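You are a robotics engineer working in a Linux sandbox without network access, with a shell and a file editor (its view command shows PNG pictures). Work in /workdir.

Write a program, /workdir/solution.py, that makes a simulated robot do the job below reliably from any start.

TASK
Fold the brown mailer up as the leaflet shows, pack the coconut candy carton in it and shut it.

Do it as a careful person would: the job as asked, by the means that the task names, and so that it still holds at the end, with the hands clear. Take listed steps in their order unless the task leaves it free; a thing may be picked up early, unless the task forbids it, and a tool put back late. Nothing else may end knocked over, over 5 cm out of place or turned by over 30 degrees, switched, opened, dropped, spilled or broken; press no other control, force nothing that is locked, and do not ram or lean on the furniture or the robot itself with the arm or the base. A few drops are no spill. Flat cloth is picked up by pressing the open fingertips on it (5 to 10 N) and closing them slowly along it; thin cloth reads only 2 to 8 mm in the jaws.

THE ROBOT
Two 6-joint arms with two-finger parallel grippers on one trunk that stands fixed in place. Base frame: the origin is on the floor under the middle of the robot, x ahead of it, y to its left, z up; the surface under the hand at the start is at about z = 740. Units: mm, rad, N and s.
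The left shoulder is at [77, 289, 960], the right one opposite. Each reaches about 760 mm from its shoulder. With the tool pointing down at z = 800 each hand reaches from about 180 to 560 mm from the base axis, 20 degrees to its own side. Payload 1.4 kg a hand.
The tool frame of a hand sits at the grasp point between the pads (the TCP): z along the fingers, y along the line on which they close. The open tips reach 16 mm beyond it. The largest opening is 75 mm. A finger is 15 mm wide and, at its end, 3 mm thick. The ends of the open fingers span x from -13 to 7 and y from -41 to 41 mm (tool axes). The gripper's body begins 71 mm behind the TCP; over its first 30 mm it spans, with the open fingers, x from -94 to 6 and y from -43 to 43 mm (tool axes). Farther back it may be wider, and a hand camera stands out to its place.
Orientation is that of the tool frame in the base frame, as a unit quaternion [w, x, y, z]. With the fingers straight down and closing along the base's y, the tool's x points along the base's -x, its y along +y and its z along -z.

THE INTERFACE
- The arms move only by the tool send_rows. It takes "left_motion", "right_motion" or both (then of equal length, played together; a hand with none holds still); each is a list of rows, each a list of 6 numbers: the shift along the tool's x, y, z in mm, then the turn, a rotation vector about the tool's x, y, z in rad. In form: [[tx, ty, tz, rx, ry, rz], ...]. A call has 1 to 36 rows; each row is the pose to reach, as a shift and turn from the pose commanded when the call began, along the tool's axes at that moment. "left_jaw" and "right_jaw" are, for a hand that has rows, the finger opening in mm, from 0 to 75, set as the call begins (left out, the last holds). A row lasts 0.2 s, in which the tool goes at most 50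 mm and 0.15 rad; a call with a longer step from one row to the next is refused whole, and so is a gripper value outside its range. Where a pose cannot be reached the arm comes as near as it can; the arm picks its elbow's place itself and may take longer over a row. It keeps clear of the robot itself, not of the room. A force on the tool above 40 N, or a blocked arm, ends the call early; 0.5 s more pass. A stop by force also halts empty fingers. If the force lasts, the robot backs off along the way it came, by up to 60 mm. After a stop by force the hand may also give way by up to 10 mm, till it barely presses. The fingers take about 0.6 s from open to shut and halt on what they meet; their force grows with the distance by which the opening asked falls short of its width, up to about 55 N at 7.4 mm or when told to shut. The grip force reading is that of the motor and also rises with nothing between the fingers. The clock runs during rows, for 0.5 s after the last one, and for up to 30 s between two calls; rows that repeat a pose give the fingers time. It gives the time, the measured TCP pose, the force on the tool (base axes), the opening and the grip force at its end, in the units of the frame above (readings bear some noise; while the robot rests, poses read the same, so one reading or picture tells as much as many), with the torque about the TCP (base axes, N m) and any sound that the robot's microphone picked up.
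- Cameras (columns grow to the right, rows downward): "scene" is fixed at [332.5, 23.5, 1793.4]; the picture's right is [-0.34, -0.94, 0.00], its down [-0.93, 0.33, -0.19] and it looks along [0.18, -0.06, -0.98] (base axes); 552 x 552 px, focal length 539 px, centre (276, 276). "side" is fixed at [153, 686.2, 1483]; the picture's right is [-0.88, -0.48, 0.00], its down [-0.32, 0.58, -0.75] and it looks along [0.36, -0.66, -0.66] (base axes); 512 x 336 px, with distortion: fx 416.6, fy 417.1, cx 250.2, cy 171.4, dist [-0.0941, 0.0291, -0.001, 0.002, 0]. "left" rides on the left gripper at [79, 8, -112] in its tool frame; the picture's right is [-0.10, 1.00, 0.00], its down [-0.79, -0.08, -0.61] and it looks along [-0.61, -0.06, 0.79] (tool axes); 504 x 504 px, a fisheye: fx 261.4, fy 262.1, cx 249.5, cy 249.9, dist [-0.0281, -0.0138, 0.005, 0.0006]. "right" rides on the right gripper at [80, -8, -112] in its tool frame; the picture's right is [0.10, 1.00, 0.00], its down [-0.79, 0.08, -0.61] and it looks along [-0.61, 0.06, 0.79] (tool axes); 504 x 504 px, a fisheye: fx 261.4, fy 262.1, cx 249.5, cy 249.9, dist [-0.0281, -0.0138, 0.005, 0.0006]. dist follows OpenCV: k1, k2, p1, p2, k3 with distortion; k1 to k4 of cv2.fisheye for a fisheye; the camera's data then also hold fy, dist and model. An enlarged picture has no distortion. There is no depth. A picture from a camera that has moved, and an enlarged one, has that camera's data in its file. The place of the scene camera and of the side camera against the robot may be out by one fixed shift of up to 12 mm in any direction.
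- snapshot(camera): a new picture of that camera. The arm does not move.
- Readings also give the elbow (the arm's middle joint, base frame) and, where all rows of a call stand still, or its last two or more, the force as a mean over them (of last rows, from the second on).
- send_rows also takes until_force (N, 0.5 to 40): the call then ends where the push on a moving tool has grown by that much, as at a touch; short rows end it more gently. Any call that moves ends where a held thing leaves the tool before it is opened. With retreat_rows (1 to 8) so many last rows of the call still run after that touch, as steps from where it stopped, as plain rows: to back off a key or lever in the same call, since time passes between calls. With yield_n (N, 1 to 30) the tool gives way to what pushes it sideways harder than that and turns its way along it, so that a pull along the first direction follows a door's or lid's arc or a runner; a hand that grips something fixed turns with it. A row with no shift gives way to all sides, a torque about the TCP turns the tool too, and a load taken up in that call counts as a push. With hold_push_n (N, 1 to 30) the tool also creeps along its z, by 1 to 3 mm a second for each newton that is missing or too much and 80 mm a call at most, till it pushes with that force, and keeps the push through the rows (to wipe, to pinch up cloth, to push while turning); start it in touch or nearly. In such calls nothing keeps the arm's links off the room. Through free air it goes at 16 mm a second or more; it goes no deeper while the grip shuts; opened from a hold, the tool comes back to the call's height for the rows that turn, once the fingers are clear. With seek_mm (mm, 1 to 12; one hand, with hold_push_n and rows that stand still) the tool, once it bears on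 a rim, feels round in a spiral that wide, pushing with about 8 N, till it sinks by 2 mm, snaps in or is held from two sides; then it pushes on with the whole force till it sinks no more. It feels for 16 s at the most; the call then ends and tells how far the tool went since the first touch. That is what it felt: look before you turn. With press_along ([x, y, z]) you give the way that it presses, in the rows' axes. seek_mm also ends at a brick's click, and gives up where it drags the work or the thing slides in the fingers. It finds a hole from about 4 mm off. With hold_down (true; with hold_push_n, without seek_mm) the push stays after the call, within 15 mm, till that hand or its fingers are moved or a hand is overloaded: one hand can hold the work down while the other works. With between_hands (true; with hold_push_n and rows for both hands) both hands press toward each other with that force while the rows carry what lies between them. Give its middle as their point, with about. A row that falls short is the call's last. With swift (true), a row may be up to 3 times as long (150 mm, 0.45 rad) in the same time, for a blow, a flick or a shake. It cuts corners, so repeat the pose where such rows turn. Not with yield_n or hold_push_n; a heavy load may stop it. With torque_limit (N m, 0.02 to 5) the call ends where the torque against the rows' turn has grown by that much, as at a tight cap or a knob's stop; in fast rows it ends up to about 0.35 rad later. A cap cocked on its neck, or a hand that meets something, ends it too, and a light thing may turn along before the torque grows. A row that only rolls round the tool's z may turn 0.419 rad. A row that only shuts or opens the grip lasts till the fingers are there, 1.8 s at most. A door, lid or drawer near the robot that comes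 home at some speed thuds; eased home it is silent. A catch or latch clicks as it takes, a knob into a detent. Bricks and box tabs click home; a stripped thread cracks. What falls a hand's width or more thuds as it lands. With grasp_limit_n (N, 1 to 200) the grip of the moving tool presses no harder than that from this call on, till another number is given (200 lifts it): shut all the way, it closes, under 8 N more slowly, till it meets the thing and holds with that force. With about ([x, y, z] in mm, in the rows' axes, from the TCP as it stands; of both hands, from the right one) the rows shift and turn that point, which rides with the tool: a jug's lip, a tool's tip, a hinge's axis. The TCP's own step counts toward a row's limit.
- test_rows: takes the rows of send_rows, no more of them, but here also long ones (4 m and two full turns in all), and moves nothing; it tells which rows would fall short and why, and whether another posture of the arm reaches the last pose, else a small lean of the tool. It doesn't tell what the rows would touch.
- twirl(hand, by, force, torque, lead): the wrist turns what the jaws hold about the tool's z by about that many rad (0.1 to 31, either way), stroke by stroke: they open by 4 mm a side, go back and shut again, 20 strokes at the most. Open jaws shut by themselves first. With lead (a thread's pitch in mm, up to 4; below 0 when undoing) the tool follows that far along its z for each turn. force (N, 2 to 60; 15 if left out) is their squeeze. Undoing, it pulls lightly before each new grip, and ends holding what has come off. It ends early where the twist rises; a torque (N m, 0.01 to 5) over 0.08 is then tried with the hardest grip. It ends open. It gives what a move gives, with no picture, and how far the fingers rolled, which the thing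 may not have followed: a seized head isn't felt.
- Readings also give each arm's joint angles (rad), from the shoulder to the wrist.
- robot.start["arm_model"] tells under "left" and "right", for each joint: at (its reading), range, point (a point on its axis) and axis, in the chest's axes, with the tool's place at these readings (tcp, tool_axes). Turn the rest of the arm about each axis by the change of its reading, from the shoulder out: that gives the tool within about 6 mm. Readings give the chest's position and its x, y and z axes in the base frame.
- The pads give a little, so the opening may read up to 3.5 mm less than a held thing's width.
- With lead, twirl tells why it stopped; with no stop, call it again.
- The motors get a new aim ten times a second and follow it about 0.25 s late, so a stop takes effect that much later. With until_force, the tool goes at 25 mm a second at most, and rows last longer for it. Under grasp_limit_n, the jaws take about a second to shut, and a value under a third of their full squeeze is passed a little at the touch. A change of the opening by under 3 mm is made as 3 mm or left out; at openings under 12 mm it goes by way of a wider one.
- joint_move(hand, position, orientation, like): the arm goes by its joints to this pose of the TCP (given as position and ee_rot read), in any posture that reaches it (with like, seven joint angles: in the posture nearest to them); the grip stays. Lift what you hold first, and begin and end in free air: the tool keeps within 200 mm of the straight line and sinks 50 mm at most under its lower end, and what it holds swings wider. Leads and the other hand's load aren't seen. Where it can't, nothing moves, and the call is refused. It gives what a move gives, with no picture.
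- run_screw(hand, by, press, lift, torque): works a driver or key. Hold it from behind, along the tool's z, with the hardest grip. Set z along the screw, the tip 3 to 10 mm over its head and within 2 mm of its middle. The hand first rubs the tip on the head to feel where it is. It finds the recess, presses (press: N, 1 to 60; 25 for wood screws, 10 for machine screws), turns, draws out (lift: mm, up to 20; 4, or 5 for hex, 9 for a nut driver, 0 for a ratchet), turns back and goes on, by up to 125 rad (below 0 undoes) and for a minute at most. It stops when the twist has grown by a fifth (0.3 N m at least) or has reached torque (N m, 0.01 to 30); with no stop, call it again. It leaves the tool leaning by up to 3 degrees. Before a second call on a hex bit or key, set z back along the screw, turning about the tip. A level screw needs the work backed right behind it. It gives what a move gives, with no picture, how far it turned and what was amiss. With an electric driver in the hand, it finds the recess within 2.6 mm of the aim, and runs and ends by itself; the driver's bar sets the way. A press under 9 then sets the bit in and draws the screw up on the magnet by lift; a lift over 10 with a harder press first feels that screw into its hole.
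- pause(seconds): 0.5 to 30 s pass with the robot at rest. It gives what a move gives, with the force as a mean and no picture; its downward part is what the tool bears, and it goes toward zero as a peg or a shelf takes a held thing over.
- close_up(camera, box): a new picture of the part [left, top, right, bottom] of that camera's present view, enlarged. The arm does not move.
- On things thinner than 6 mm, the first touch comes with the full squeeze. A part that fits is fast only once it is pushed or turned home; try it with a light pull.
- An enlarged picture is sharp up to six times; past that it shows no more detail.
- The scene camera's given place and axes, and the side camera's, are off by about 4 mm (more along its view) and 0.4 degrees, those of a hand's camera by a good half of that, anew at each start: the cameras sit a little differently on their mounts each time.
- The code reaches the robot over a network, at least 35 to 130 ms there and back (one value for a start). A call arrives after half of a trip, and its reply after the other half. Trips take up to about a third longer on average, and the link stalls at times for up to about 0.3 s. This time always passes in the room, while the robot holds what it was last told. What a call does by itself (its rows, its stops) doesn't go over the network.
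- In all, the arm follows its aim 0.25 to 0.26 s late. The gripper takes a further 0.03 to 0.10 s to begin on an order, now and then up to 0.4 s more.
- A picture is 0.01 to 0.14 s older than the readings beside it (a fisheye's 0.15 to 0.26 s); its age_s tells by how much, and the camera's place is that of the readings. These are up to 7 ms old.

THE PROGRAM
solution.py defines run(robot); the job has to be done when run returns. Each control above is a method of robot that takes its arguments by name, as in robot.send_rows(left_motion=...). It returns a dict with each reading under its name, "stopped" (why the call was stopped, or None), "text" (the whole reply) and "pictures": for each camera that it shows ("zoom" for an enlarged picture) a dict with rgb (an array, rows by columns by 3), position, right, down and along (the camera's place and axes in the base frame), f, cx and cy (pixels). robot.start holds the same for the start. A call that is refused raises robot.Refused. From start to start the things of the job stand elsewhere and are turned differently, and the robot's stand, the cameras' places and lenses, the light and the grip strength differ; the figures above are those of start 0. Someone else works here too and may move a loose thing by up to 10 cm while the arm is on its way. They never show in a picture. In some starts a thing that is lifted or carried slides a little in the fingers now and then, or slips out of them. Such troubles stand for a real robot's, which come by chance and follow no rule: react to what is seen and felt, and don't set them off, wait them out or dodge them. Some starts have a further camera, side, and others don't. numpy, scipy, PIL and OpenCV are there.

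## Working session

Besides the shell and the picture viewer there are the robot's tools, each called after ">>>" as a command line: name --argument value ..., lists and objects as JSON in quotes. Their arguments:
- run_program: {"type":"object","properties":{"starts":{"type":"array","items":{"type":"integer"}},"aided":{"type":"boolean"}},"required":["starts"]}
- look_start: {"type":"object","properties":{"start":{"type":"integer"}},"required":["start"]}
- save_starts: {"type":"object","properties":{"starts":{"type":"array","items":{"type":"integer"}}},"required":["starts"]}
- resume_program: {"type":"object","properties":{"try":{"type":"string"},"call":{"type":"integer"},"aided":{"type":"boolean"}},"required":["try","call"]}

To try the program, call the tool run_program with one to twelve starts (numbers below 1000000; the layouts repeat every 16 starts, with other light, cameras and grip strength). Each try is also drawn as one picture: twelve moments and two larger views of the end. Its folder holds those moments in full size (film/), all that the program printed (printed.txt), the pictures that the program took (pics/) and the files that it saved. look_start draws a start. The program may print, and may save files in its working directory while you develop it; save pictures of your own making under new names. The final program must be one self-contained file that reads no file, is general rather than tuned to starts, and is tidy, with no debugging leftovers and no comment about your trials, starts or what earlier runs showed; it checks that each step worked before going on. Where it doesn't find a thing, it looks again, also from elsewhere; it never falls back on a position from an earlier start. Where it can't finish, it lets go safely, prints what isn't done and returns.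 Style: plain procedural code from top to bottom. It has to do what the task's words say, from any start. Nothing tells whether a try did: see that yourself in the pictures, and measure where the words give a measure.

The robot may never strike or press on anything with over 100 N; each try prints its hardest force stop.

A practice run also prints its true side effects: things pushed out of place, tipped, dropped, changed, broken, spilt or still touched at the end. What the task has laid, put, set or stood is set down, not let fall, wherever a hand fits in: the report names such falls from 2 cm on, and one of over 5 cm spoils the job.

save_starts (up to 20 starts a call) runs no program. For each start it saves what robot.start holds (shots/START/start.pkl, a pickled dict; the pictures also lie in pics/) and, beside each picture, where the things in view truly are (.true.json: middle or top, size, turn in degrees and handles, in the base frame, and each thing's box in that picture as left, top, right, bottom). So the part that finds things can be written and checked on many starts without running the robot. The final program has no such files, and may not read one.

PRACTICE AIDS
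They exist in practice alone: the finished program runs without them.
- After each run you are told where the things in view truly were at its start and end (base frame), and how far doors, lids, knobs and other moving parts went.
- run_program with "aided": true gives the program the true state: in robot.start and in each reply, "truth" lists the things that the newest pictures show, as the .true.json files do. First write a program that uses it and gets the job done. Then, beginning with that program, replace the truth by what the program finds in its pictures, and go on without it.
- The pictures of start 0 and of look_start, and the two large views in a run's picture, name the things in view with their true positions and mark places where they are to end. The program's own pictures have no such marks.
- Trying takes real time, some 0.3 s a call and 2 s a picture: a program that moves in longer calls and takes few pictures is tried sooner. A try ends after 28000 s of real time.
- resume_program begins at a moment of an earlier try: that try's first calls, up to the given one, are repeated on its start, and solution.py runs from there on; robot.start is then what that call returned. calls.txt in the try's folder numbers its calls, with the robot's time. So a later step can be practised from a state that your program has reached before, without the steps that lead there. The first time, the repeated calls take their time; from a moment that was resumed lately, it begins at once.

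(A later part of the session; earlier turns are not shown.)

```bash
cd /workdir; cat src/10_base.py src/20_move.py src/25_blank.py
```

```text
import cv2
import numpy as np
from scipy import ndimage
from scipy.optimize import least_squares
from scipy.spatial.transform import Rotation

HANDS = ("left", "right")
SIDE = {"left": 1, "right": -1}
OTHER = {"left": "right", "right": "left"}
JOINTS = [0, 1, 3, 4, 5, 6]
TIP = 16.0
UP = np.array([0, 0, 1.0])
S = {}


class Failed(Exception):
    """A step that cannot be finished."""


# ---------------------------------------------------------------- geometry

def frame(p=(0, 0, 0), R=None):
    T = np.eye(4)
    T[:3, 3] = p
    if R is not None:
        T[:3, :3] = R
    return T


def turn(v):
    v = np.asarray(v, float)
    a = np.sqrt(v @ v)
    if a < 1e-12:
        return np.eye(3)
    x, y, z = v / a
    K = np.array([[0, -z, y], [z, 0, -x], [-y, x, 0]])
    return np.eye(3) + np.sin(a) * K + (1 - np.cos(a)) * K @ K


def unturn(R):
    v = 0.5 * np.array([R[2, 1] - R[1, 2], R[0, 2] - R[2, 0], R[1, 0] - R[0, 1]])
    s, c = np.sqrt(v @ v), 0.5 * (R[0, 0] + R[1, 1] + R[2, 2] - 1)
    if c < -0.9:
        return Rotation.from_matrix(R).as_rotvec()
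    return v if s < 1e-9 else v * np.arctan2(s, c) / s


def about(axis, degrees):
    return turn(np.radians(degrees) * np.eye(3)["xyz".index(axis)])


def carry(T, points):
    return np.asarray(points, float) @ T[:3, :3].T + T[:3, 3]


def inverse(T):
    return frame(-T[:3, :3].T @ T[:3, 3], T[:3, :3].T)


def blend(A, B, s):
    return frame(A[:3, 3] + (B[:3, 3] - A[:3, 3]) * s, A[:3, :3] @ turn(unturn(A[:3, :3].T @ B[:3, :3]) * s))


def apart(A, B):
    return np.linalg.norm(B[:3, 3] - A[:3, 3]), np.linalg.norm(unturn(A[:3, :3].T @ B[:3, :3]))


def flat_pose(x, y, yaw, z):
    return frame((x, y, z), about("z", yaw))


def yaw_of(T):
    return np.degrees(np.arctan2(T[1, 0], T[0, 0]))


def wrap(degrees):
    return (degrees + 180) % 360 - 180


def heading(degrees):
    return np.array([np.cos(np.radians(degrees)), np.sin(np.radians(degrees)), 0])


def attitude(toward, lean, camera):
    """The tool's axes when its wrist leans that many degrees toward one heading, with its camera toward another."""
    z = -np.sin(np.radians(lean)) * heading(toward) - np.cos(np.radians(lean)) * UP
    x = turn(np.radians(lean) * heading(toward + 90)) @ heading(camera)
    return np.array([x, np.cross(z, x), z]).T


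# ---------------------------------------------------------------- arm model

def make_arm(start, hand):
    m = start["arm_model"][hand]
    chest = np.array(start["chest position"])
    axes = np.array(m["axis"])[JOINTS]
    return {"at": np.array(m["at"])[JOINTS], "range": np.array(m["range"])[JOINTS],
            "point": np.array(m["point"])[JOINTS] + chest, "axis": axes / np.linalg.norm(axes, axis=1)[:, None],
            "tool": frame(np.array(m["tcp"]) + chest, Rotation.from_matrix(np.array(m["tool_axes"]).T).as_matrix()),
            "offset": np.zeros(6), "sag": np.zeros(3), "foot": np.eye(4), "tip": frame((0, 0, TIP)),
            "camera": inverse(read_pose(start, hand) @ frame((0, 0, TIP))) @ camera_pose(start["pictures"][hand])}


def chain(arm, q):
    """The tool's pose, and the joints' points and axes, at these joint angles."""
    R, p, points, axes = np.eye(3), np.zeros(3), [], []
    for point, axis, angle in zip(arm["point"], arm["axis"], q - arm["at"]):
        points.append(R @ point + p)
        axes.append(R @ axis)
        R = R @ turn(axis * angle)
        p = points[-1] - R @ point
    return frame(p, R) @ arm["tool"], np.array(points), np.array(axes)


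def jacobian(point, points, axes):
    return np.vstack([np.cross(axes, point - points).T, axes.T])


def weight_torques(arm, q):
    """What the arm's own weight asks of each joint, in N m."""
    T, points, axes = chain(arm, q)
    masses = [(1, 1.4, (points[1] + points[2]) / 2), (2, 1.0, (points[2] + points[3]) / 2),
              (3, 0.45, (points[3] + points[4]) / 2), (4, 1.0, carry(T, (-44, 0, -120)))]
    out = np.zeros(6)
    for last, kg, at in masses:
        d = (at - points[1:last + 1]) * kg * 0.00981
        out[1:last + 1] += d[:, 0] * axes[1:last + 1, 1] - d[:, 1] * axes[1:last + 1, 0]
    return out


def bend(arm, q):
    """How far the links stand from what the motors read."""
    return arm["offset"] + weight_torques(arm, q) * arm["sag"][[0, 0, 1, 2, 2, 2]]


def tip_pose(arm, q):
    """Where the fingertips truly are at these motor readings."""
    return arm["foot"] @ chain(arm, q + bend(arm, q))[0] @ arm["tip"]


def solve_arm(arm, T, q):
    """Motor angles that bring the fingertips to T; the place counts for more than the attitude."""
    q = np.array(q, float)
    low, high = arm["range"][:, 0] + 0.06, arm["range"][:, 1] - 0.06
    low[2] = 0.3
    T = inverse(arm["foot"]) @ T
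    for _ in range(40):
        F, points, axes = chain(arm, q + bend(arm, q))
        F = F @ arm["tip"]
        at = F[:3, 3]
        miss = np.r_[T[:3, 3] - at, 25 * unturn(T[:3, :3] @ F[:3, :3].T)]
        J = jacobian(at, points, axes) * np.array([1, 1, 1, 25, 25, 25])[:, None]
        pull = J.T @ miss
        J[:, ((q <= low) & (pull < 0)) | ((q >= high) & (pull > 0))] = 0
        step = np.linalg.solve(J.T @ J + np.eye(6), J.T @ miss)
        new = np.clip(q + step * min(1, 0.3 / (np.abs(step).max() + 1e-9)), low, high)
        done = np.abs(new - q).max() < 2e-4
        q = new
        if done:
            break
    return q, np.linalg.norm(miss[:3]), np.degrees(np.linalg.norm(miss[3:]) / 25)


# ---------------------------------------------------------------- moving
# The joints are springs with friction, so each command runs ahead of its aim by what friction and load will take.

STIFFNESS = np.array([80, 80, 80, 10, 10, 10.0])
STICK = np.radians([0.33, 0.28, 0.33, 0.66, 0.7, 0.72])
STICK_UNDER_LOAD = np.radians([0.12, 0.122, 0.125, 0.5, 0.9, 0.7])
DROOP = np.radians([0, 0.15, 0.1, 0, 0, 0])
NO_PUSH = np.zeros(3)


def angles(hand):
    return np.array(S["reply"][hand + "_joint angles"])[JOINTS]


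def tip(hand):
    return tip_pose(S["arm"][hand], angles(hand))


def aim(hand):
    return tip_pose(S["arm"][hand], S["aim"][hand])


def read_pose(reply, hand):
    w, x, y, z = reply[hand + "_ee_rot"]
    return frame(reply[hand + "_position"], Rotation.from_quat([x, y, z, w]).as_matrix())


def rest(seconds=0.5):
    S["reply"] = S["robot"].pause(seconds=seconds)


def take_stock(hand, q):
    """Start anew from a command of these motor angles."""
    S["sent"][hand], S["aim"][hand] = chain(S["arm"][hand], q)[0], np.array(q)
    S["lead"][hand], S["trim"][hand], S["push"][hand] = np.zeros(6), np.zeros(6), NO_PUSH


def jump(hand, q):
    """Go by the joints to these angles, in free air; afterwards the commanded pose is known exactly."""
    T = chain(S["arm"][hand], q)[0]
    x, y, z, w = Rotation.from_matrix(T[:3, :3]).as_quat()
    S["reply"] = S["robot"].joint_move(hand=hand, position=[float(v) for v in T[:3, 3]],
                                       orientation=[float(v) for v in (w, x, y, z)],
                                       like=[float(v) for v in np.insert(q, 2, 0)])
    take_stock(hand, q)


def send(commands, jaws=None, **options):
    """Play lists of commanded motor angles, one list for each hand that moves."""
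    count = max(len(c) for c in commands.values())
    poses = {h: [chain(S["arm"][h], c[min(i, len(c) - 1)])[0] for i in range(count)] for h, c in commands.items()}
    rows = {h: [] for h in poses}
    for i in range(count):
        before = {h: poses[h][i - 1] if i else S["sent"][h] for h in poses}
        parts = max(int(max(d / 48, a / 0.145)) + 1 for d, a in (apart(before[h], poses[h][i]) for h in poses))
        for h in poses:
            rows[h] += [blend(before[h], poses[h][i], (k + 1) / parts) for k in range(parts)]
    for first in range(0, len(next(iter(rows.values()))), 36):
        call = dict(options)
        for h in rows:
            steps = [inverse(S["sent"][h]) @ T for T in rows[h][first:first + 36]]
            call[h + "_motion"] = [[float(v) for v in np.r_[T[:3, 3], unturn(T[:3, :3])]] for T in steps]
            S["sent"][h] = rows[h][first:first + 36][-1]
            if jaws and h in jaws:
                call[h + "_jaw"] = float(jaws[h])
        S["reply"] = S["robot"].send_rows(**call)
        if S["reply"]["stopped"] or "out of reach" in S["reply"]["text"]:
            for h in rows:
                take_stock(h, angles(h))
            raise Failed("a move ended early: " + (S["reply"]["stopped"] or S["reply"]["text"].split("out of reach")[1][:150]))


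def with_lead(hand, path, pushes):
    """Commands that run ahead of a path of motor angles by the joints' friction and by the wanted pushes (N)."""
    arm, before, out = S["arm"][hand], S["aim"][hand], []
    lead, trim = S["lead"][hand], S["trim"][hand]
    for q, push in zip(path, pushes):
        lead = np.clip(lead + (q - before) / np.radians(0.1), -1, 1)
        trim = trim * np.exp(-np.abs(q - before) / np.radians(8))
        T, points, axes = chain(arm, q)
        load = jacobian(carry(T, (0, 0, TIP)), points, axes)[:3].T @ push / 1000
        friction = STICK + STICK_UNDER_LOAD * np.abs(load - weight_torques(arm, q))
        command = q - DROOP + trim + lead * friction + load / STIFFNESS
        out.append(np.clip(command, arm["range"][:, 0] + 0.01, arm["range"][:, 1] - 0.01))
        before = q
    S["aim"][hand], S["lead"][hand], S["trim"][hand] = before, lead, trim
    return out


def course(hand, stations, mm=40, degrees=8):
    """Commands along straight lines through fingertip poses; a station is a pose, or a pose and a push."""
    arm, q, path, pushes = S["arm"][hand], S["aim"][hand], [], []
    A, before = aim(hand), S["push"][hand]
    for station in stations:
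        B, push = station if isinstance(station, tuple) else (station, NO_PUSH)
        d, a = apart(A, B)
        n = max(1, int(np.ceil(max(d / mm, np.degrees(a) / degrees, np.linalg.norm(push - before) / 6) - 0.01)))
        for k in range(1, n + 1):
            q, miss, twist = solve_arm(arm, blend(A, B, k / n), q)
            if miss > 4 or twist > 12:
                raise Failed(f"the {hand} hand cannot reach {blend(A, B, k / n)[:3, 3].round()}")
            path.append(q)
            pushes.append(before + (push - before) * k / n)
        if miss > 1 or twist > 3:
            note("  short", hand, round(miss, 1), round(twist, 1), np.degrees(q).round())
        A, before = B, push
    S["push"][hand] = before
    return with_lead(hand, path, pushes)


def glide(hand, *stations, mm=40, degrees=8, jaw=None, **options):
    send({hand: course(hand, stations, mm, degrees)}, None if jaw is None else {hand: jaw}, **options)


def glide_both(stations, jaws=None):
    send({h: course(h, s) for h, s in stations.items()}, jaws)


def settle(hand, mm=1.2):
    """In free air, bring the fingertips onto their aim with the three big joints."""
    arm, goal = S["arm"][hand], aim(hand)[:3, 3]
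    for _ in range(3):
        miss = goal - tip(hand)[:3, 3]
        if np.linalg.norm(miss) < mm:
            return
        T, points, axes = chain(arm, angles(hand))
        step = np.linalg.solve(jacobian(carry(T, (0, 0, TIP)), points, axes)[:3, :3], miss)
        S["trim"][hand][:3] += 0.85 * step
        S["lead"][hand][:3] = np.where(np.abs(step) > np.radians(0.1), 0.85 * np.sign(step), S["lead"][hand][:3])
        send({hand: with_lead(hand, [S["aim"][hand]], [S["push"][hand]])})


# ---------------------------------------------------------------- the mailer's shape
# The mailer's frame: origin on the table under the middle of its floor, x to its right, y toward the lid, z up.
# A panel is its parent, a point on its crease, the way it points from there, and its outline in the flat blank.

BOARD = 3.0
HALF_OUTLINE = [
    (0, -105.3), (5.3, -106.8), (9.2, -110.7), (10.6, -116), (89.5, -116), (91, -114), (119, -112.3), (143.7, -98.5),
    (143.7, -66), (139.5, -61.8), (139.5, -60), (150.7, -60), (151, -56), (212.2, -52.8), (212.2, -43), (215.3, -40),
    (215.3, -21), (212.2, -18.5), (212.2, 18.5), (215.3, 21), (215.3, 40), (212.2, 43), (212.2, 52.8), (151, 56),
    (150.7, 60), (139.5, 60), (139.5, 61.8), (143.7, 66), (143.7, 98.5), (119, 112.3), (91, 114), (89, 117), (89, 120),
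    (96.5, 124), (104.5, 130.5), (114, 142), (126, 161), (130, 167.5), (130, 205.7), (82.5, 223.3), (82, 230), (77, 231),
    (77, 259), (75.5, 267), (70.5, 275), (63.5, 279.5), (55.5, 281.3), (0, 281.3)]


def whole(half):
    return np.array(half + [(-x, y) for x, y in half[::-1] if x], float)


def make_panels():
    ear = [(89.9, 61.8), (139.5, 61.8), (143.7, 66), (143.7, 98.5), (119, 112.3), (89.9, 114)]
    panels = {"floor": (None, (0, 0), (0, 1), whole([(93.2, -59), (93.2, 59)])),
              "front": ("floor", (0, -59), (0, -1), whole(HALF_OUTLINE[:4] + [(89.9, -116), (89.9, -59)])),
              "back": ("floor", (0, 59), (0, 1), whole([(89.9, 59), (89.9, 117)])),
              "lid": ("back", (0, 117), (0, 1), whole([(82, 117), (82, 231.5)])),
              "tuck": ("lid", (0, 231.5), (0, 1), whole([(77, 231.5)] + HALF_OUTLINE[-6:-1]))}
    for hand in HANDS:
        for name, parent, x, outline in (
                ("front ear", "front", 89.9, [(x, -y) for x, y in ear[::-1]]), ("back ear", "back", 89.9, ear),
                ("outer", "floor", 93.2, [(93.2, -59.5), (151.4, -60), (151.4, 60), (93.2, 59.5)]),
                ("top", hand + " outer", 151.4, [(151.4, -56), (158.2, -55.6), (158.2, 55.6), (151.4, 56)]),
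                ("inner", hand + " top", 158.2, [(158.2, -55.6)] + HALF_OUTLINE[13:23] + [(158.2, 55.6)]),
                ("wing", "lid", 82, [(82, 119)] + HALF_OUTLINE[32:39] + [(82, 223.3)])):
            s = -SIDE[hand]
            panels[hand + " " + name] = (parent, (s * x, 0), (s, 0), (np.array(outline) * (s, 1))[::s])
    return panels


OUTLINE = whole(HALF_OUTLINE)
PANELS = make_panels()


def panel_poses(box, folds):
    """For each panel, what takes it from the flat blank to its place, given the creases' angles in degrees."""
    poses = {}
    for name, (parent, (x, y), (u, v), _) in PANELS.items():
        R, hinge = turn(np.radians(folds.get(name, 0)) * np.array([v, -u, 0])), np.array([x, y, BOARD / 2])
        poses[name] = poses[parent] @ frame(hinge - R @ hinge, R) if parent else box
    return poses


def along_edges(polygon, step):
    """Points along a polygon's longer edges, with the edges' directions."""
    points, ways = [], []
    for a, b in zip(polygon, np.roll(polygon, -1, 0)):
        length = np.linalg.norm(b - a)
        if length >= 7:
            way = (b - a) / length
            for s in np.linspace(2, length - 2, max(1, int((length - 3) / step)) + 2)[1:-1]:
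                points.append(a + way * s)
                ways.append(way)
    return np.array(points), np.array(ways)
```

```bash
cd /workdir; cat src/55_place.py src/60_fold.py src/90_dev.py exp.py
```

```text
# ---------------------------------------------------------------- laying the blank where both hands can work on it

BLANK_MIDDLE = np.array([0, 70, BOARD])
SPOTS = np.array([(s * x, y, BOARD) for s in (-1, 1) for x, y in (
    (0, 255), (45, 255), (105, 187), (117, 85), (185, 28), (185, -28), (117, -85), (50, -88))], float)


def toward_shoulder(hand, p):
    d = S["arm"][hand]["point"][0] - p
    return np.degrees(np.arctan2(d[1], d[0]))


def easy_pose(hand, p, lean=25):
    """A pose with the fingertips at p and the wrist leaning toward the arm's own shoulder."""
    toward = toward_shoulder(hand, p)
    return frame(p, attitude(toward, lean, toward + SIDE[hand] * 60))


def reaches(hand, T):
    toward = toward_shoulder(hand, T[:3, 3])
    q, miss, twist = solve_arm(S["arm"][hand], T, np.radians([wrap(toward + 180), 40, 95, 35, 90, 0]))
    return miss < 1 and twist < 2 and q[2] > np.radians(35)


def slide_blank(goal):
    """One stroke of pressed fingertips that takes the flat blank toward the goal."""
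    start, end = carry(S["box"], BLANK_MIDDLE), carry(goal, BLANK_MIDDLE)
    far = np.linalg.norm(end - start) > 90
    twist = 0 if far else np.clip(wrap(yaw_of(goal) - yaw_of(S["box"])), -45, 45)

    def way(spot):
        arm = carry(S["box"], spot) - start
        return np.array([start + (end - start) * s + about("z", twist * s) @ arm for s in np.linspace(0, 1.1, 12)])

    ways = {}
    if far:
        hand = "left" if start[1] > 0 else "right"
        ways[hand] = way((0, 40, BOARD))
    for hand in () if far else HANDS:
        for w in sorted((way(spot) for spot in SPOTS), key=lambda w: -SIDE[hand] * w[:, 1].mean()):
            if w[:, 0].min() > max(S["edge"] + 12, 270) and all(reaches(hand, easy_pose(hand, p)) for p in w[[0, -1]]):
                ways[hand] = w
                break
    poses = {h: [easy_pose(h, p) for p in w] for h, w in ways.items()}
    drags = {h: 3 * np.gradient(w, axis=0) / (np.linalg.norm(np.gradient(w, axis=0), axis=1)[:, None] + 0.1) for h, w in ways.items()}
    glide_both({h: [raised(p[0], 22), raised(p[0], 6)] for h, p in poses.items()}, {h: 0 for h in poses})
    glide_both({h: [raised(p[0], 3), p[0], (p[0], -5 * UP)] + [(T, d - 5 * UP) for T, d in zip(p, drags[h])]
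                + [(p[-1], drags[h][-1] - 5 * UP)] * 2 + [p[-1], raised(p[-1], 22)] for h, p in poses.items()})


# ---------------------------------------------------------------- handling the mailer

def on_box(p, R):
    return S["box"] @ frame(p, R)


def box_push(force):
    return S["box"][:3, :3] @ np.asarray(force, float)


def tip_on_box(hand):
    return (inverse(S["box"]) @ tip(hand))[:3, 3]


def raised(T, mm):
    return frame(T[:3, 3] + mm * UP, T[:3, :3])


def press_on(hand, T, newtons):
    """Come down on the board from a little above it, and keep it pressed to the table."""
    glide(hand, raised(T, 7), mm=25)
    settle(hand, 2)
    glide(hand, T, (T, -newtons * UP), mm=4)


def let_up(hand, mm=15):
    T = aim(hand)
    glide(hand, T, raised(T, mm), mm=20)


def arc(hinge, out, radius, degrees):
    return np.asarray(hinge, float) + radius * spoke(out, degrees)


def spoke(out, degrees):
    return np.cos(np.radians(degrees)) * heading(out) + np.sin(np.radians(degrees)) * UP


def pry_up(hand, hinge, out, camera, length, need, preload, top):
    """Lift a flap that lies on the table by the friction of a finger's pad that bears on its edge."""
    R = attitude(out, 15, camera)
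    corner = 10 * spoke(out, 165) - 0.7 * UP

    def edge(degrees, off=0):
        return on_box(arc(hinge, out, length + off, degrees) + corner, R)

    def lifted(degrees):
        return edge(degrees), box_push(need * min(1, degrees / 14) * spoke(out, degrees + 90) - preload * spoke(out, degrees))

    glide(hand, raised(edge(0, 9), 20), raised(edge(0, 9), 6), jaw=20)
    settle(hand, 1.5)
    down = -2.5 * UP
    glide(hand, edge(0, 9), (edge(0, 9), down), (edge(0), down - box_push(2 * heading(out))),
          (edge(0), down - box_push((preload + 1) * heading(out))), mm=4)
    note("at the edge", hand)
    step = np.degrees(3 / length)
    for part in np.array_split(np.arange(3 * step, top, 2.5 * step), 4):
        glide(hand, *[lifted(a) for a in ([step, 2 * step] if part[0] == 3 * step else []) + list(part)])
        note("pried %.0f" % part[-1], hand)
    a = angle_about(hand, hinge, out)
    glide(hand, (edge(a), box_push(need / 2 * spoke(out, a + 90))), edge(a - 8, 14))
    note("let go", hand)


def angle_about(hand, hinge, out):
    d = tip_on_box(hand) - hinge
    return np.degrees(np.arctan2(d[2], d @ heading(out)))


def push_over(hand, hinge, out, R, radius, first, last, need):
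    """Push a flap round its crease with the fingertips on its outer face, till they stand at the last angle."""
    def station(a, force):
        return on_box(arc(hinge, out, radius, a), R), box_push(force * spoke(out, a + 90))

    steps = np.linspace(first, last - 6, max(2, int((last - first) / 8)))
    glide(hand, *[station(a, need * min(1, (a - first) / 15)) for a in steps])
    for _ in range(6):
        now = angle_about(hand, hinge, out)
        note("pushed %.1f %.1f" % (now, need), hand)
        if now > last - 1:
            break
        lag = np.radians(np.degrees(np.arctan2(*((inverse(S["box"]) @ aim(hand))[:3, 3] - hinge) @ np.array([UP, heading(out)]).T)) - now) * radius
        need += 0.16 * lag
        glide(hand, station(last, need))


import pickle, time
np.set_printoptions(suppress=True, precision=1, linewidth=170)
NAMES={'front wall':'front','back wall':'back','lid':'lid','tuck flap':'tuck','lid tuck':'tuck'}
for _h in HANDS: NAMES.update({_h+' front ear':_h+' front ear',_h+' back ear':_h+' back ear',_h+' outer wall':_h+' outer',_h+' wall top':_h+' top',_h+' inner wall':_h+' inner',_h+' lid wing':_h+' wing'})
TRUE={'folds':{}}
class Counting:
    def __init__(s,robot,n=0): s.r=robot; s.n=n; s.start=robot.start; s.Refused=robot.Refused; s.read(robot.start)
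    def read(s,r):
        for t in r.get('truth',[]):
            if 'now' in t and t['name'].startswith('brown mailer'):
                k=t['name'][13:]; TRUE['folds'][NAMES.get(k,'tuck' if 'tuck' in k else k)]=t['now']
            elif t['name']=='brown mailer': TRUE['box']=t
            elif t['name']=='coconut candy carton': TRUE['carton']=t
    def __getattr__(s,k):
        def f(**a):
            s.n+=1; r=getattr(s.r,k)(**a); s.read(r)
            w=[l for l in r['text'].split('\n') if 'sound' in l.lower() or 'click' in l or 'thud' in l]
            if w: print('   HEARD',s.n,w)
            return r
        return f
def begin(robot,state=None):
    if state:
        d,t,n,st=pickle.load(open(state,'rb')); S.update(d); TRUE.update(t); S['robot']=Counting(robot,n); S['robot'].start=st; S['reply']=robot.start; return
    S.update(robot=Counting(robot), reply=robot.start, arm={h: make_arm(robot.start, h) for h in HANDS}, sent={}, aim={}, lead={}, trim={}, push={h:NO_PUSH for h in HANDS})
    for h in HANDS: take_stock(h,angles(h))
def checkpoint(name):
    pickle.dump(({k:v for k,v in S.items() if k not in('robot','fit')},TRUE,S['robot'].n,S['robot'].start),open(name+'.pkl','wb')); print('== %s call %d t %.0f'%(name,S['robot'].n,S['reply']['time']))
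def tool(z, x):
    z = np.array(z, float); z /= np.linalg.norm(z); x = np.array(x, float); x -= z * (x @ z); x /= np.linalg.norm(x)
    return np.array([x, np.cross(z, x), z]).T
def at(p, R, y=0):
    return S["box"] @ frame(p, R) @ frame((0, -y, 0))
def true_box():
    t = TRUE['box']; return flat_pose(t["centre"][0], t["centre"][1], t["yaw"], 740)
SEEN={}
def note(tag,*rest):
    if len(rest)!=1 or rest[0] not in HANDS: print(tag,*rest); return
    h=rest[0]; t=TRUE.get('box'); ch={k:round(v) for k,v in TRUE['folds'].items() if abs(v-SEEN.get(k,0))>0.9}; SEEN.update(ch)
    short=lambda k:k.replace('right ','R').replace('left ','L').replace('front ear','fe').replace('back ear','be')
    b='%d,%d,%d %d'%(*t['centre'],t['yaw'])+(' tilt %d'%t['tilt'] if t['tilt'] else '') if t else ''
    if b==SEEN.get('box'): b=''
    else: SEEN['box']=b
    print(tag,h[0],'%.0f,%.0f,%.1f'%tuple(tip_on_box(h)),'F%.0f,%.0f,%.0f'%tuple(np.array(S["reply"][h+"_wrist_force"])@S["box"][:3,:3]),' '.join(f'{short(k)}={v}' for k,v in ch.items()),b)
def zoom(p=(0, 0, 30), mm=180, cam="scene"):
    c = S["robot"].start["pictures"][cam]
    P = carry(S["box"], p); u, v = project(c, camera_pose(c), P); r = mm * c["f"] / np.linalg.norm(P - c["position"])
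    H, W = c["rgb"].shape[:2]
    return S["robot"].close_up(camera=cam, box=[int(max(0, u - r)), int(max(0, v - r)), int(min(W, u + r)), int(min(H, v + r))])["pictures"]["zoom"]
def lean(az,t):
    a,t=np.radians(az),np.radians(t);return np.array((-np.cos(a)*np.sin(t),-np.sin(a)*np.sin(t),-np.cos(t)))
def run(robot):
    begin(robot,'/workdir/runs/017_start11/placed.pkl')
    H=frame((0,18,4),attitude(-90,40,180))
    glide_both({'left':[on_box((0,285,50),attitude(90,15,180))],'right':[raised(S['box']@H,25)]}); press_on('right',S['box']@H,10); note('hold','right')
    hand='left'; hinge=np.array([0,59,1.5]); out=90
    for gap,t,D,P,x in ((20,15,2.5,4,0),(20,15,6,4,0),(20,15,6,7,10),(20,15,6,4,-20),(20,8,6,5,0),(20,28,6,5,0),(0,10,6,5,0)):
        print('--',gap,t,D,P); R=attitude(out,t,180); tr=np.radians(t); hinge[0]=x
        fw=-np.cos(tr)*heading(out)+np.sin(tr)*UP
        off=(gap/2*fw+(3*np.sin(tr)-1.5)*UP) if gap else (-3*fw+(6*np.sin(tr)-1.5)*UP)
        edge=lambda a,o=0: on_box(arc(hinge,out,222.3+o,a)+off,R)
        lifted=lambda a:(edge(a),box_push(1.4*min(1,a/14)*spoke(out,a+90)-P*spoke(out,a)))
        glide(hand,raised(edge(0,9),15),raised(edge(0,7),5),jaw=gap); settle(hand,1.5)
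        glide(hand,edge(0,7),(edge(0,7),-D*UP),mm=4); note(' table %.1f'%(off[2]+1.5),hand)
        glide(hand,(edge(0),-D*UP-box_push(.8*D*heading(out))),(edge(0),-D*UP-box_push((P+.5*D)*heading(out))),mm=4); note(' edge %.0f'%(281.3+off[1]),hand)
        glide(hand,lifted(0),lifted(.7),lifted(1.5)); note('  a 1.5',hand)
        glide(hand,*[lifted(a) for a in (3,5,7,9,11)]); note('  a 11',hand)
        glide(hand,edge(11),edge(9,20))
```

```bash
cd /workdir; cat src/30_see.py src/40_calib.py; cat cal5.py; cat dev.py pv.py; cat geo.py
```

```text
# ---------------------------------------------------------------- pictures

def camera_pose(picture):
    axes = np.array([picture["right"], picture["down"], picture["along"]]).T
    return frame(picture["position"], Rotation.from_matrix(axes).as_matrix())


def project(picture, T, points):
    """Pixels (column, row) of points, for a camera at pose T."""
    d = (points - T[:3, 3]) @ T[:3, :3]
    if picture.get("model") == "fisheye":
        r = np.hypot(d[..., 0], d[..., 1]) + 1e-9
        a, k = np.arctan2(r, d[..., 2]), picture["dist"]
        s = a * (1 + a ** 2 * (k[0] + a ** 2 * (k[1] + a ** 2 * (k[2] + a ** 2 * k[3])))) / r
        x, y = d[..., 0] * s, d[..., 1] * s
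    else:
        z = np.maximum(d[..., 2], 1e-3)
        x, y = d[..., 0] / z, d[..., 1] / z
        if picture.get("model") == "radial":
            k1, k2, p1, p2, k3 = picture["dist"]
            r2 = np.minimum(x * x + y * y, 2.0)
            s = 1 + r2 * (k1 + r2 * (k2 + r2 * k3))
            x, y = x * s + 2 * p1 * x * y + p2 * (r2 + 2 * x * x), y * s + p1 * (r2 + 2 * y * y) + 2 * p2 * x * y
    return np.stack([picture["cx"] + picture["f"] * x, picture["cy"] + picture.get("fy", picture["f"]) * y], -1) - 0.5


def sample(image, pixels):
    return ndimage.map_coordinates(image, [pixels[..., 1], pixels[..., 0]], order=1, mode="nearest")


def redness(picture):
    """Above zero on brown board, below on the green table."""
    rgb = cv2.GaussianBlur(picture["rgb"].astype(np.float32), (0, 0), 0.6)
    return (rgb[..., 0] - rgb[..., 1]) / (rgb.sum(-1) + 30)


def find_edges(picture, red, T, points, outward, reach):
    """Search across projected edges for the step from board to table. Gives where found, the normals, and which."""
    pixels = project(picture, T, points)
    way = project(picture, T, points + np.cross([0, 0, 1], outward)) - pixels
    normal = np.stack([way[:, 1], -way[:, 0]], 1) / (np.linalg.norm(way, axis=1)[:, None] + 1e-9)
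    normal *= np.sign(np.sum(normal * (project(picture, T, points + outward) - pixels), 1))[:, None]
    steps = np.arange(-reach - 3, reach + 3.01, 0.5)
    v = sample(red, pixels[:, None] + normal[:, None] * steps[None, :, None])
    drop = v[:, 2:-6] - v[:, 6:-2]
    best = np.where((v[:, :-8] > 0.02) & (v[:, 8:] < -0.03), drop, 0)
    i, k = np.arange(len(v)), best.argmax(1)
    inside = ((pixels > 3) & (pixels < np.array(red.shape[::-1]) - 4)).all(1)
    found = (best[i, k] > 0.05) & inside & (k > 0) & (k < best.shape[1] - 1)
    k = np.clip(k, 1, best.shape[1] - 2)
    a, b, c = drop[i, k - 1], drop[i, k], drop[i, k + 1]
    at = steps[4:-4][k] + 0.5 * np.clip(0.5 * (a - c) / np.minimum(a - 2 * b + c, -1e-9), -1, 1)
    return pixels + normal * (at[:, None] - 0.33), normal, found


def nudged(T, x):
    return frame(T[:3, 3] + x[:3], turn(x[3:] / 200) @ T[:3, :3])


def fit_camera(picture, T, reaches):
    """The camera's pose in the frame of the flat blank, from a guess T, and how firmly the picture fixes it."""
    flat, ways = along_edges(OUTLINE, 4)
    outward = np.c_[ways[:, 1], -ways[:, 0], np.zeros(len(ways))]
    points = np.c_[flat, np.full(len(flat), BOARD / 2)] + 0.45 * outward
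    red, x = redness(picture), np.zeros(6)
    for reach in reaches:
        seen, normal, found = find_edges(picture, red, nudged(T, x), points, outward, reach)

        def misses(v):
            across = np.sum((project(picture, nudged(T, v), points[found]) - seen[found]) * normal[found], 1)
            return np.r_[across, v * (0.1 if reach > 10 else 0.005)]

        fit = least_squares(misses, x, loss="cauchy", f_scale=max(0.5, reach / 5))
        x = fit.x
    good = int(np.sum(np.abs(fit.fun[:-6]) < 0.7))
    if good < 50 or good < 0.75 * found.sum():
        return None
    spread = 0.6 ** 2 * np.linalg.inv(fit.jac.T @ fit.jac) + np.diag([0.35, 0.35, 0.35, 0.3, 0.3, 0.3]) ** 2
    return nudged(T, x), np.linalg.cholesky(np.linalg.inv(spread)).T


FINGERTIPS = np.array([[5.0, -39, 0], [5.0, 39, 0]])


def find_fingertips(pictures, camera):
    """The pixels of the open fingers' tips, which stand dark against whatever the hand has looked at."""
    bright = np.max([cv2.GaussianBlur(p["rgb"].max(-1).astype(np.float32), (0, 0), 0.5) for p in pictures], 0)
    out = []
    for u, v in project(pictures[0], camera, FINGERTIPS):
        du, dv = np.meshgrid(np.arange(-12, 12, 0.25), np.arange(-12, 14, 0.25))
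        patch = sample(bright, np.stack([u + du, v + dv], -1))
        dark = patch < (np.percentile(patch, 3) + np.median(patch[:12])) / 2
        top = int(np.argmax(dark.sum(1) >= 6))
        out.append((u + du[top:top + 8][dark[top:top + 8]].mean(), v + dv[top, 0]))
    return np.array(out)


# ---------------------------------------------------------------- calibration of the arms

ERRORS = np.r_[np.full(6, np.radians(2.0)), np.radians([0.1, 0.15, 0.3]), 3, 3, 3, np.radians([0.7, 0.7, 0.3]),
               3, 2, 3, np.radians([0.5, 0.5, 1.0]), 2, 2, 2, np.radians([0.25, 0.25, 0.25])]
PLAY = np.radians(0.14)


def with_errors(arm, x):
    """The arm as it would be with these errors of its joints, its foot, its hand and its camera's mount."""
    e, foot = x * ERRORS, frame(arm["point"][0])
    return dict(arm, offset=e[:6], sag=e[6:9], foot=foot @ frame(e[9:12], turn(e[12:15])) @ inverse(foot),
                tip=arm["tip"] @ frame(e[15:18], turn(e[18:21])), camera=arm["camera"] @ frame(e[21:24], turn(e[24:27])))


def calibrate(views, tips, blank):
    """Fit both arms' errors and the blank's pose to the hand cameras' views of the flat blank."""
    plain = {h: make_arm(S["robot"].start, h) for h in HANDS}
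    n = len(ERRORS)

    def blank_at(x):
        return blank @ flat_pose(x[-4], x[-3], x[-2] / 4, x[-1] / 10)

    def misses_of(hand, x):
        own = x[:n] if hand == "left" else x[n:2 * n]
        arm, B, out = with_errors(plain[hand], own), inverse(blank_at(x)), [own]
        for q, came, T, weight in views[hand]:
            C = B @ tip_pose(arm, q - PLAY * came) @ arm["camera"]
            out.append(weight @ np.r_[C[:3, 3] - T[:3, 3], 200 * unturn(C[:3, :3] @ T[:3, :3].T)])
        picture, pixels = tips[hand]
        out.append((project(picture, arm["camera"], FINGERTIPS) - pixels).ravel() / 0.5)
        return np.concatenate(out)

    fit = least_squares(lambda x: np.concatenate([misses_of(h, x) for h in HANDS] + [x[-4:] / 15]),
                        np.zeros(2 * n + 4), loss="soft_l1", f_scale=2.5, max_nfev=15)
    for i, hand in enumerate(HANDS):
        S["arm"][hand] = with_errors(plain[hand], fit.x[i * n:(i + 1) * n])
    S["fit"] = fit
    return blank_at(fit.x)
from dev import *
import time,types
st=start(11);L=pickle.load(open('runs/006_start11/cal.pkl','rb'))
B=flat_pose(443,19,-85,740)
S.update(robot=types.SimpleNamespace(start=st),arm={})
views={};tips={}
t=time.time()
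for h in HANDS:
    views[h]=[];prev=None;pics=[]
    for l in L:
        if l['h']!=h: continue
        c=l['pic'];f=fit_camera(c,inverse(B)@camera_pose(c),(30,20,12,6,3,3));pics.append(c)
        if f: views[h].append((l['q'],np.zeros(6) if prev is None else np.clip((l['q']-prev)/0.02,-1,1),*f))
        prev=l['q']
    A=make_arm(st,h);tips[h]=(c,find_fingertips(pics,A['camera']));print(len(views[h]),tips[h][1]-project(c,A['camera'],FINGERTIPS))
print(time.time()-t)
B2=calibrate(views,tips,B);print(time.time()-t,B2[:3,3],yaw_of(B2),np.sqrt((S['fit'].fun**2).mean()));print(S['fit'].x[:54].reshape(2,-1))
pickle.dump(S['arm'],open('arm11.pkl','wb'))
full=dict(S['arm'])
for sub in (slice(0,8),slice(8,16),slice(0,12)):
    B3=calibrate({h:views[h][sub] for h in HANDS},tips,B)
    for h in HANDS:
        e=np.array([(inverse(B3)@tip_pose(S['arm'][h],v[0]))[:3,3]-(inverse(B2)@tip_pose(full[h],v[0]))[:3,3] for v in views[h]]);print(sub,h,np.sqrt((e**2).mean(0)),abs(e).max(0),B3[:3,3])
for h in HANDS: full[h]['foot']=B@inverse(B2)@full[h]['foot']
pickle.dump(full,open('arm11.pkl','wb'))
import glob,json,pickle
from PIL import Image
for _f in sorted(glob.glob('/workdir/src/*.py')): exec(compile(open(_f).read(),_f,'exec'))
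def start(i): return pickle.load(open(f'/workdir/shots/{i}/start.pkl','rb'))
def loadpic(p):
    c=json.load(open(p+'.json')); c['rgb']=np.array(Image.open(p+'.png').convert('RGB'))
    for k in ('position','right','down','along'): c[k]=np.array(c[k])
    return c
def sheet(ims,n,path='/workdir/v/a.png',size=None):
    if size: ims=[cv2.resize(i,(size,size*i.shape[0]//i.shape[1]),interpolation=cv2.INTER_AREA) for i in ims]
    h=max(i.shape[0] for i in ims);w=max(i.shape[1] for i in ims)
    W=np.zeros((h*((len(ims)+n-1)//n),w*n,3),np.uint8)
    for k,i in enumerate(ims): W[k//n*h:k//n*h+i.shape[0],k%n*w:k%n*w+i.shape[1]]=i
    Image.fromarray(W).save(path)
import sys,glob,cv2,numpy as np
from PIL import Image
run=sorted(glob.glob('/workdir/runs/%03d_*'%int(sys.argv[1])))[0]; pat=sys.argv[2] if len(sys.argv)>2 else '*'
n=int(sys.argv[3]) if len(sys.argv)>3 else 4; size=int(sys.argv[4]) if len(sys.argv)>4 else 380
fs=[f for f in sorted(glob.glob(run+'/pics/*'+pat+'.png')) if '/000_' not in f]
if len(sys.argv)>5: fs=eval('fs[%s]'%sys.argv[5])
ims=[]
for f in fs:
    i=np.array(Image.open(f).convert('RGB')); i=cv2.resize(i,(size,size*i.shape[0]//i.shape[1]),interpolation=cv2.INTER_AREA)
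    cv2.putText(i,f.split('/')[-1][:-4],(4,14),0,.45,(255,255,0),1); ims.append(i)
h=max(i.shape[0] for i in ims);W=np.zeros((h*((len(ims)+n-1)//n),size*min(n,len(ims)),3),np.uint8)
for k,i in enumerate(ims): W[k//n*h:k//n*h+i.shape[0],k%n*size:k%n*size+size]=i
Image.fromarray(W).save('/workdir/v/a.png'); print(len(ims))
from dev import *
from scipy.spatial import cKDTree
def _box(lo,hi,st=6):
    g=[np.linspace(a,b,max(2,int((b-a)/st)+2)) for a,b in zip(lo,hi)]
    P=np.stack(np.meshgrid(*g,indexing='ij'),-1).reshape(-1,3)
    return P[((P==lo)|(P==hi)).any(1)]
def _cyl(a,b,r,st=8):
    a,b=np.array(a,float),np.array(b,float);d=b-a;L=np.linalg.norm(d);d/=L;u=np.cross(d,[.3,.5,.8]);u/=np.linalg.norm(u);v=np.cross(d,u)
    return np.array([a+d*s+r*(u*np.cos(t)+v*np.sin(t)) for s in np.linspace(0,L,int(L/st)+2) for t in np.linspace(0,2*np.pi,int(6.3*r/st)+1)[:-1]])
_H={}
def hand_points(hand,gap):
    k=(hand,round(gap))
    if k in _H: return _H[k]
    F=[]
    for h in list(range(0,30,3))+list(range(30,76,5)):
        lo=np.interp(h,[0,20,40,50,66,75],[-6,-24,-42,-52,-94,-94]); th=np.interp(h,[0,25,65,75],[3,7,21,21])
        for x in np.linspace(lo,6,int((6-lo)/5)+2):
            for s in (-1,1): F+=[(x,s*gap/2,-h),(x,s*min(gap/2+th,max(43,gap/2+min(th,8))),-h)]
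    parts={'finger':np.array(F),'body':np.r_[_box((-94,-43,-117),(6,43,-75)),_cyl((-44,0,-117),(-44,0,-205),36)],
      'cam':np.r_[_box((68,8*SIDE[hand]-12,-142),(94,8*SIDE[hand]+12,-116)),_cyl((-10,0,-170),(79,8*SIDE[hand],-132),7)]}
    _H[k]=parts; return parts
def arm_points(hand,q,gap):
    A=S['arm'][hand];T=tip_pose(A,q);_,p,a=chain(A,q)
    out={k:carry(T,v) for k,v in hand_points(hand,gap).items()}
    out['wrist']=np.r_[_cyl(p[4]-a[4]*35,p[4]+a[4]*45,32),_cyl(p[3]-a[3]*38,p[3]+a[3]*38,34),_cyl(p[3],p[4],28)]
    out['fore']=_cyl(p[2],p[3],34,14)
    return out
def poly_dist(P,poly):
    a=poly;b=np.roll(poly,-1,0);d=b-a
    t=np.clip(((P[:,None]-a)*d).sum(-1)/((d*d).sum(-1)+1e-9),0,1);D=np.linalg.norm(P[:,None]-a-t[...,None]*d,axis=-1).min(1)
    y=P[:,1:2];x=P[:,0:1];c=((a[:,1]>y)!=(b[:,1]>y))&(x<a[:,0]+(y-a[:,1])*d[:,0]/(d[:,1]+1e-12))
    return np.where(c.sum(1)%2,0,D)
def to_panels(parts,box,folds,skip=()):
    out=[]
    for n,T in panel_poses(box,folds).items():
        if n in skip: continue
        for k,P in parts.items():
            L=carry(inverse(T),P);dz=abs(L[:,2]-1.5);m=dz<40
            if m.any(): out.append((round(float((np.hypot(poly_dist(L[m,:2],PANELS[n][3]),dz[m])-1.5).min())),k,n))
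    return sorted(out)
def between(A,B):
    return sorted((round(float(cKDTree(P).query(Q)[0].min())),k,l) for k,P in A.items() for l,Q in B.items())
def setup(i=11,x=420,y=0,yaw=0):
    st=start(i);S.update(reply=st,arm={h:make_arm(st,h) for h in HANDS},box=flat_pose(x,y,yaw,740))
def ik(h,T,q=None):
    best=None
    for q0 in ([q] if q is not None else [np.radians([-SIDE[h]*35,30,100,50,90,j]) for j in (0,-80,80)]):
        r=solve_arm(S['arm'][h],T,q0);r=solve_arm(S['arm'][h],T,r[0])
        if best is None or r[1]+r[2]<best[1]+best[2]-.05: best=r
    return best
def draw(scenes,views=((0,90),(0,0),(90,0)),size=330,scale=.55):
    ims=[]
    for arms,folds in scenes:
      for az,el in views:
        R=about('x',-(90-el))@about('z',az); im=np.full((size,size,3),255,np.uint8)
        px=lambda P:(np.array([size/2,size*(.5 if el>45 else .85)])+(carry(inverse(S['box']),P)@R.T)[:,:2]*(scale,-scale)).astype(np.int32)
        for parts,col in zip(arms,((40,40,220),(20,150,20))):
            for P in parts.values():
                for u,v in px(P):
                    if 0<=u<size and 0<=v<size: im[v,u]=col
        for n,T in panel_poses(S['box'],folds).items():
            o=PANELS[n][3];cv2.polylines(im,[px(carry(T,np.c_[o,np.full(len(o),1.5)]))],True,(170,90,20),1)
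        ims.append(im)
    return ims
```

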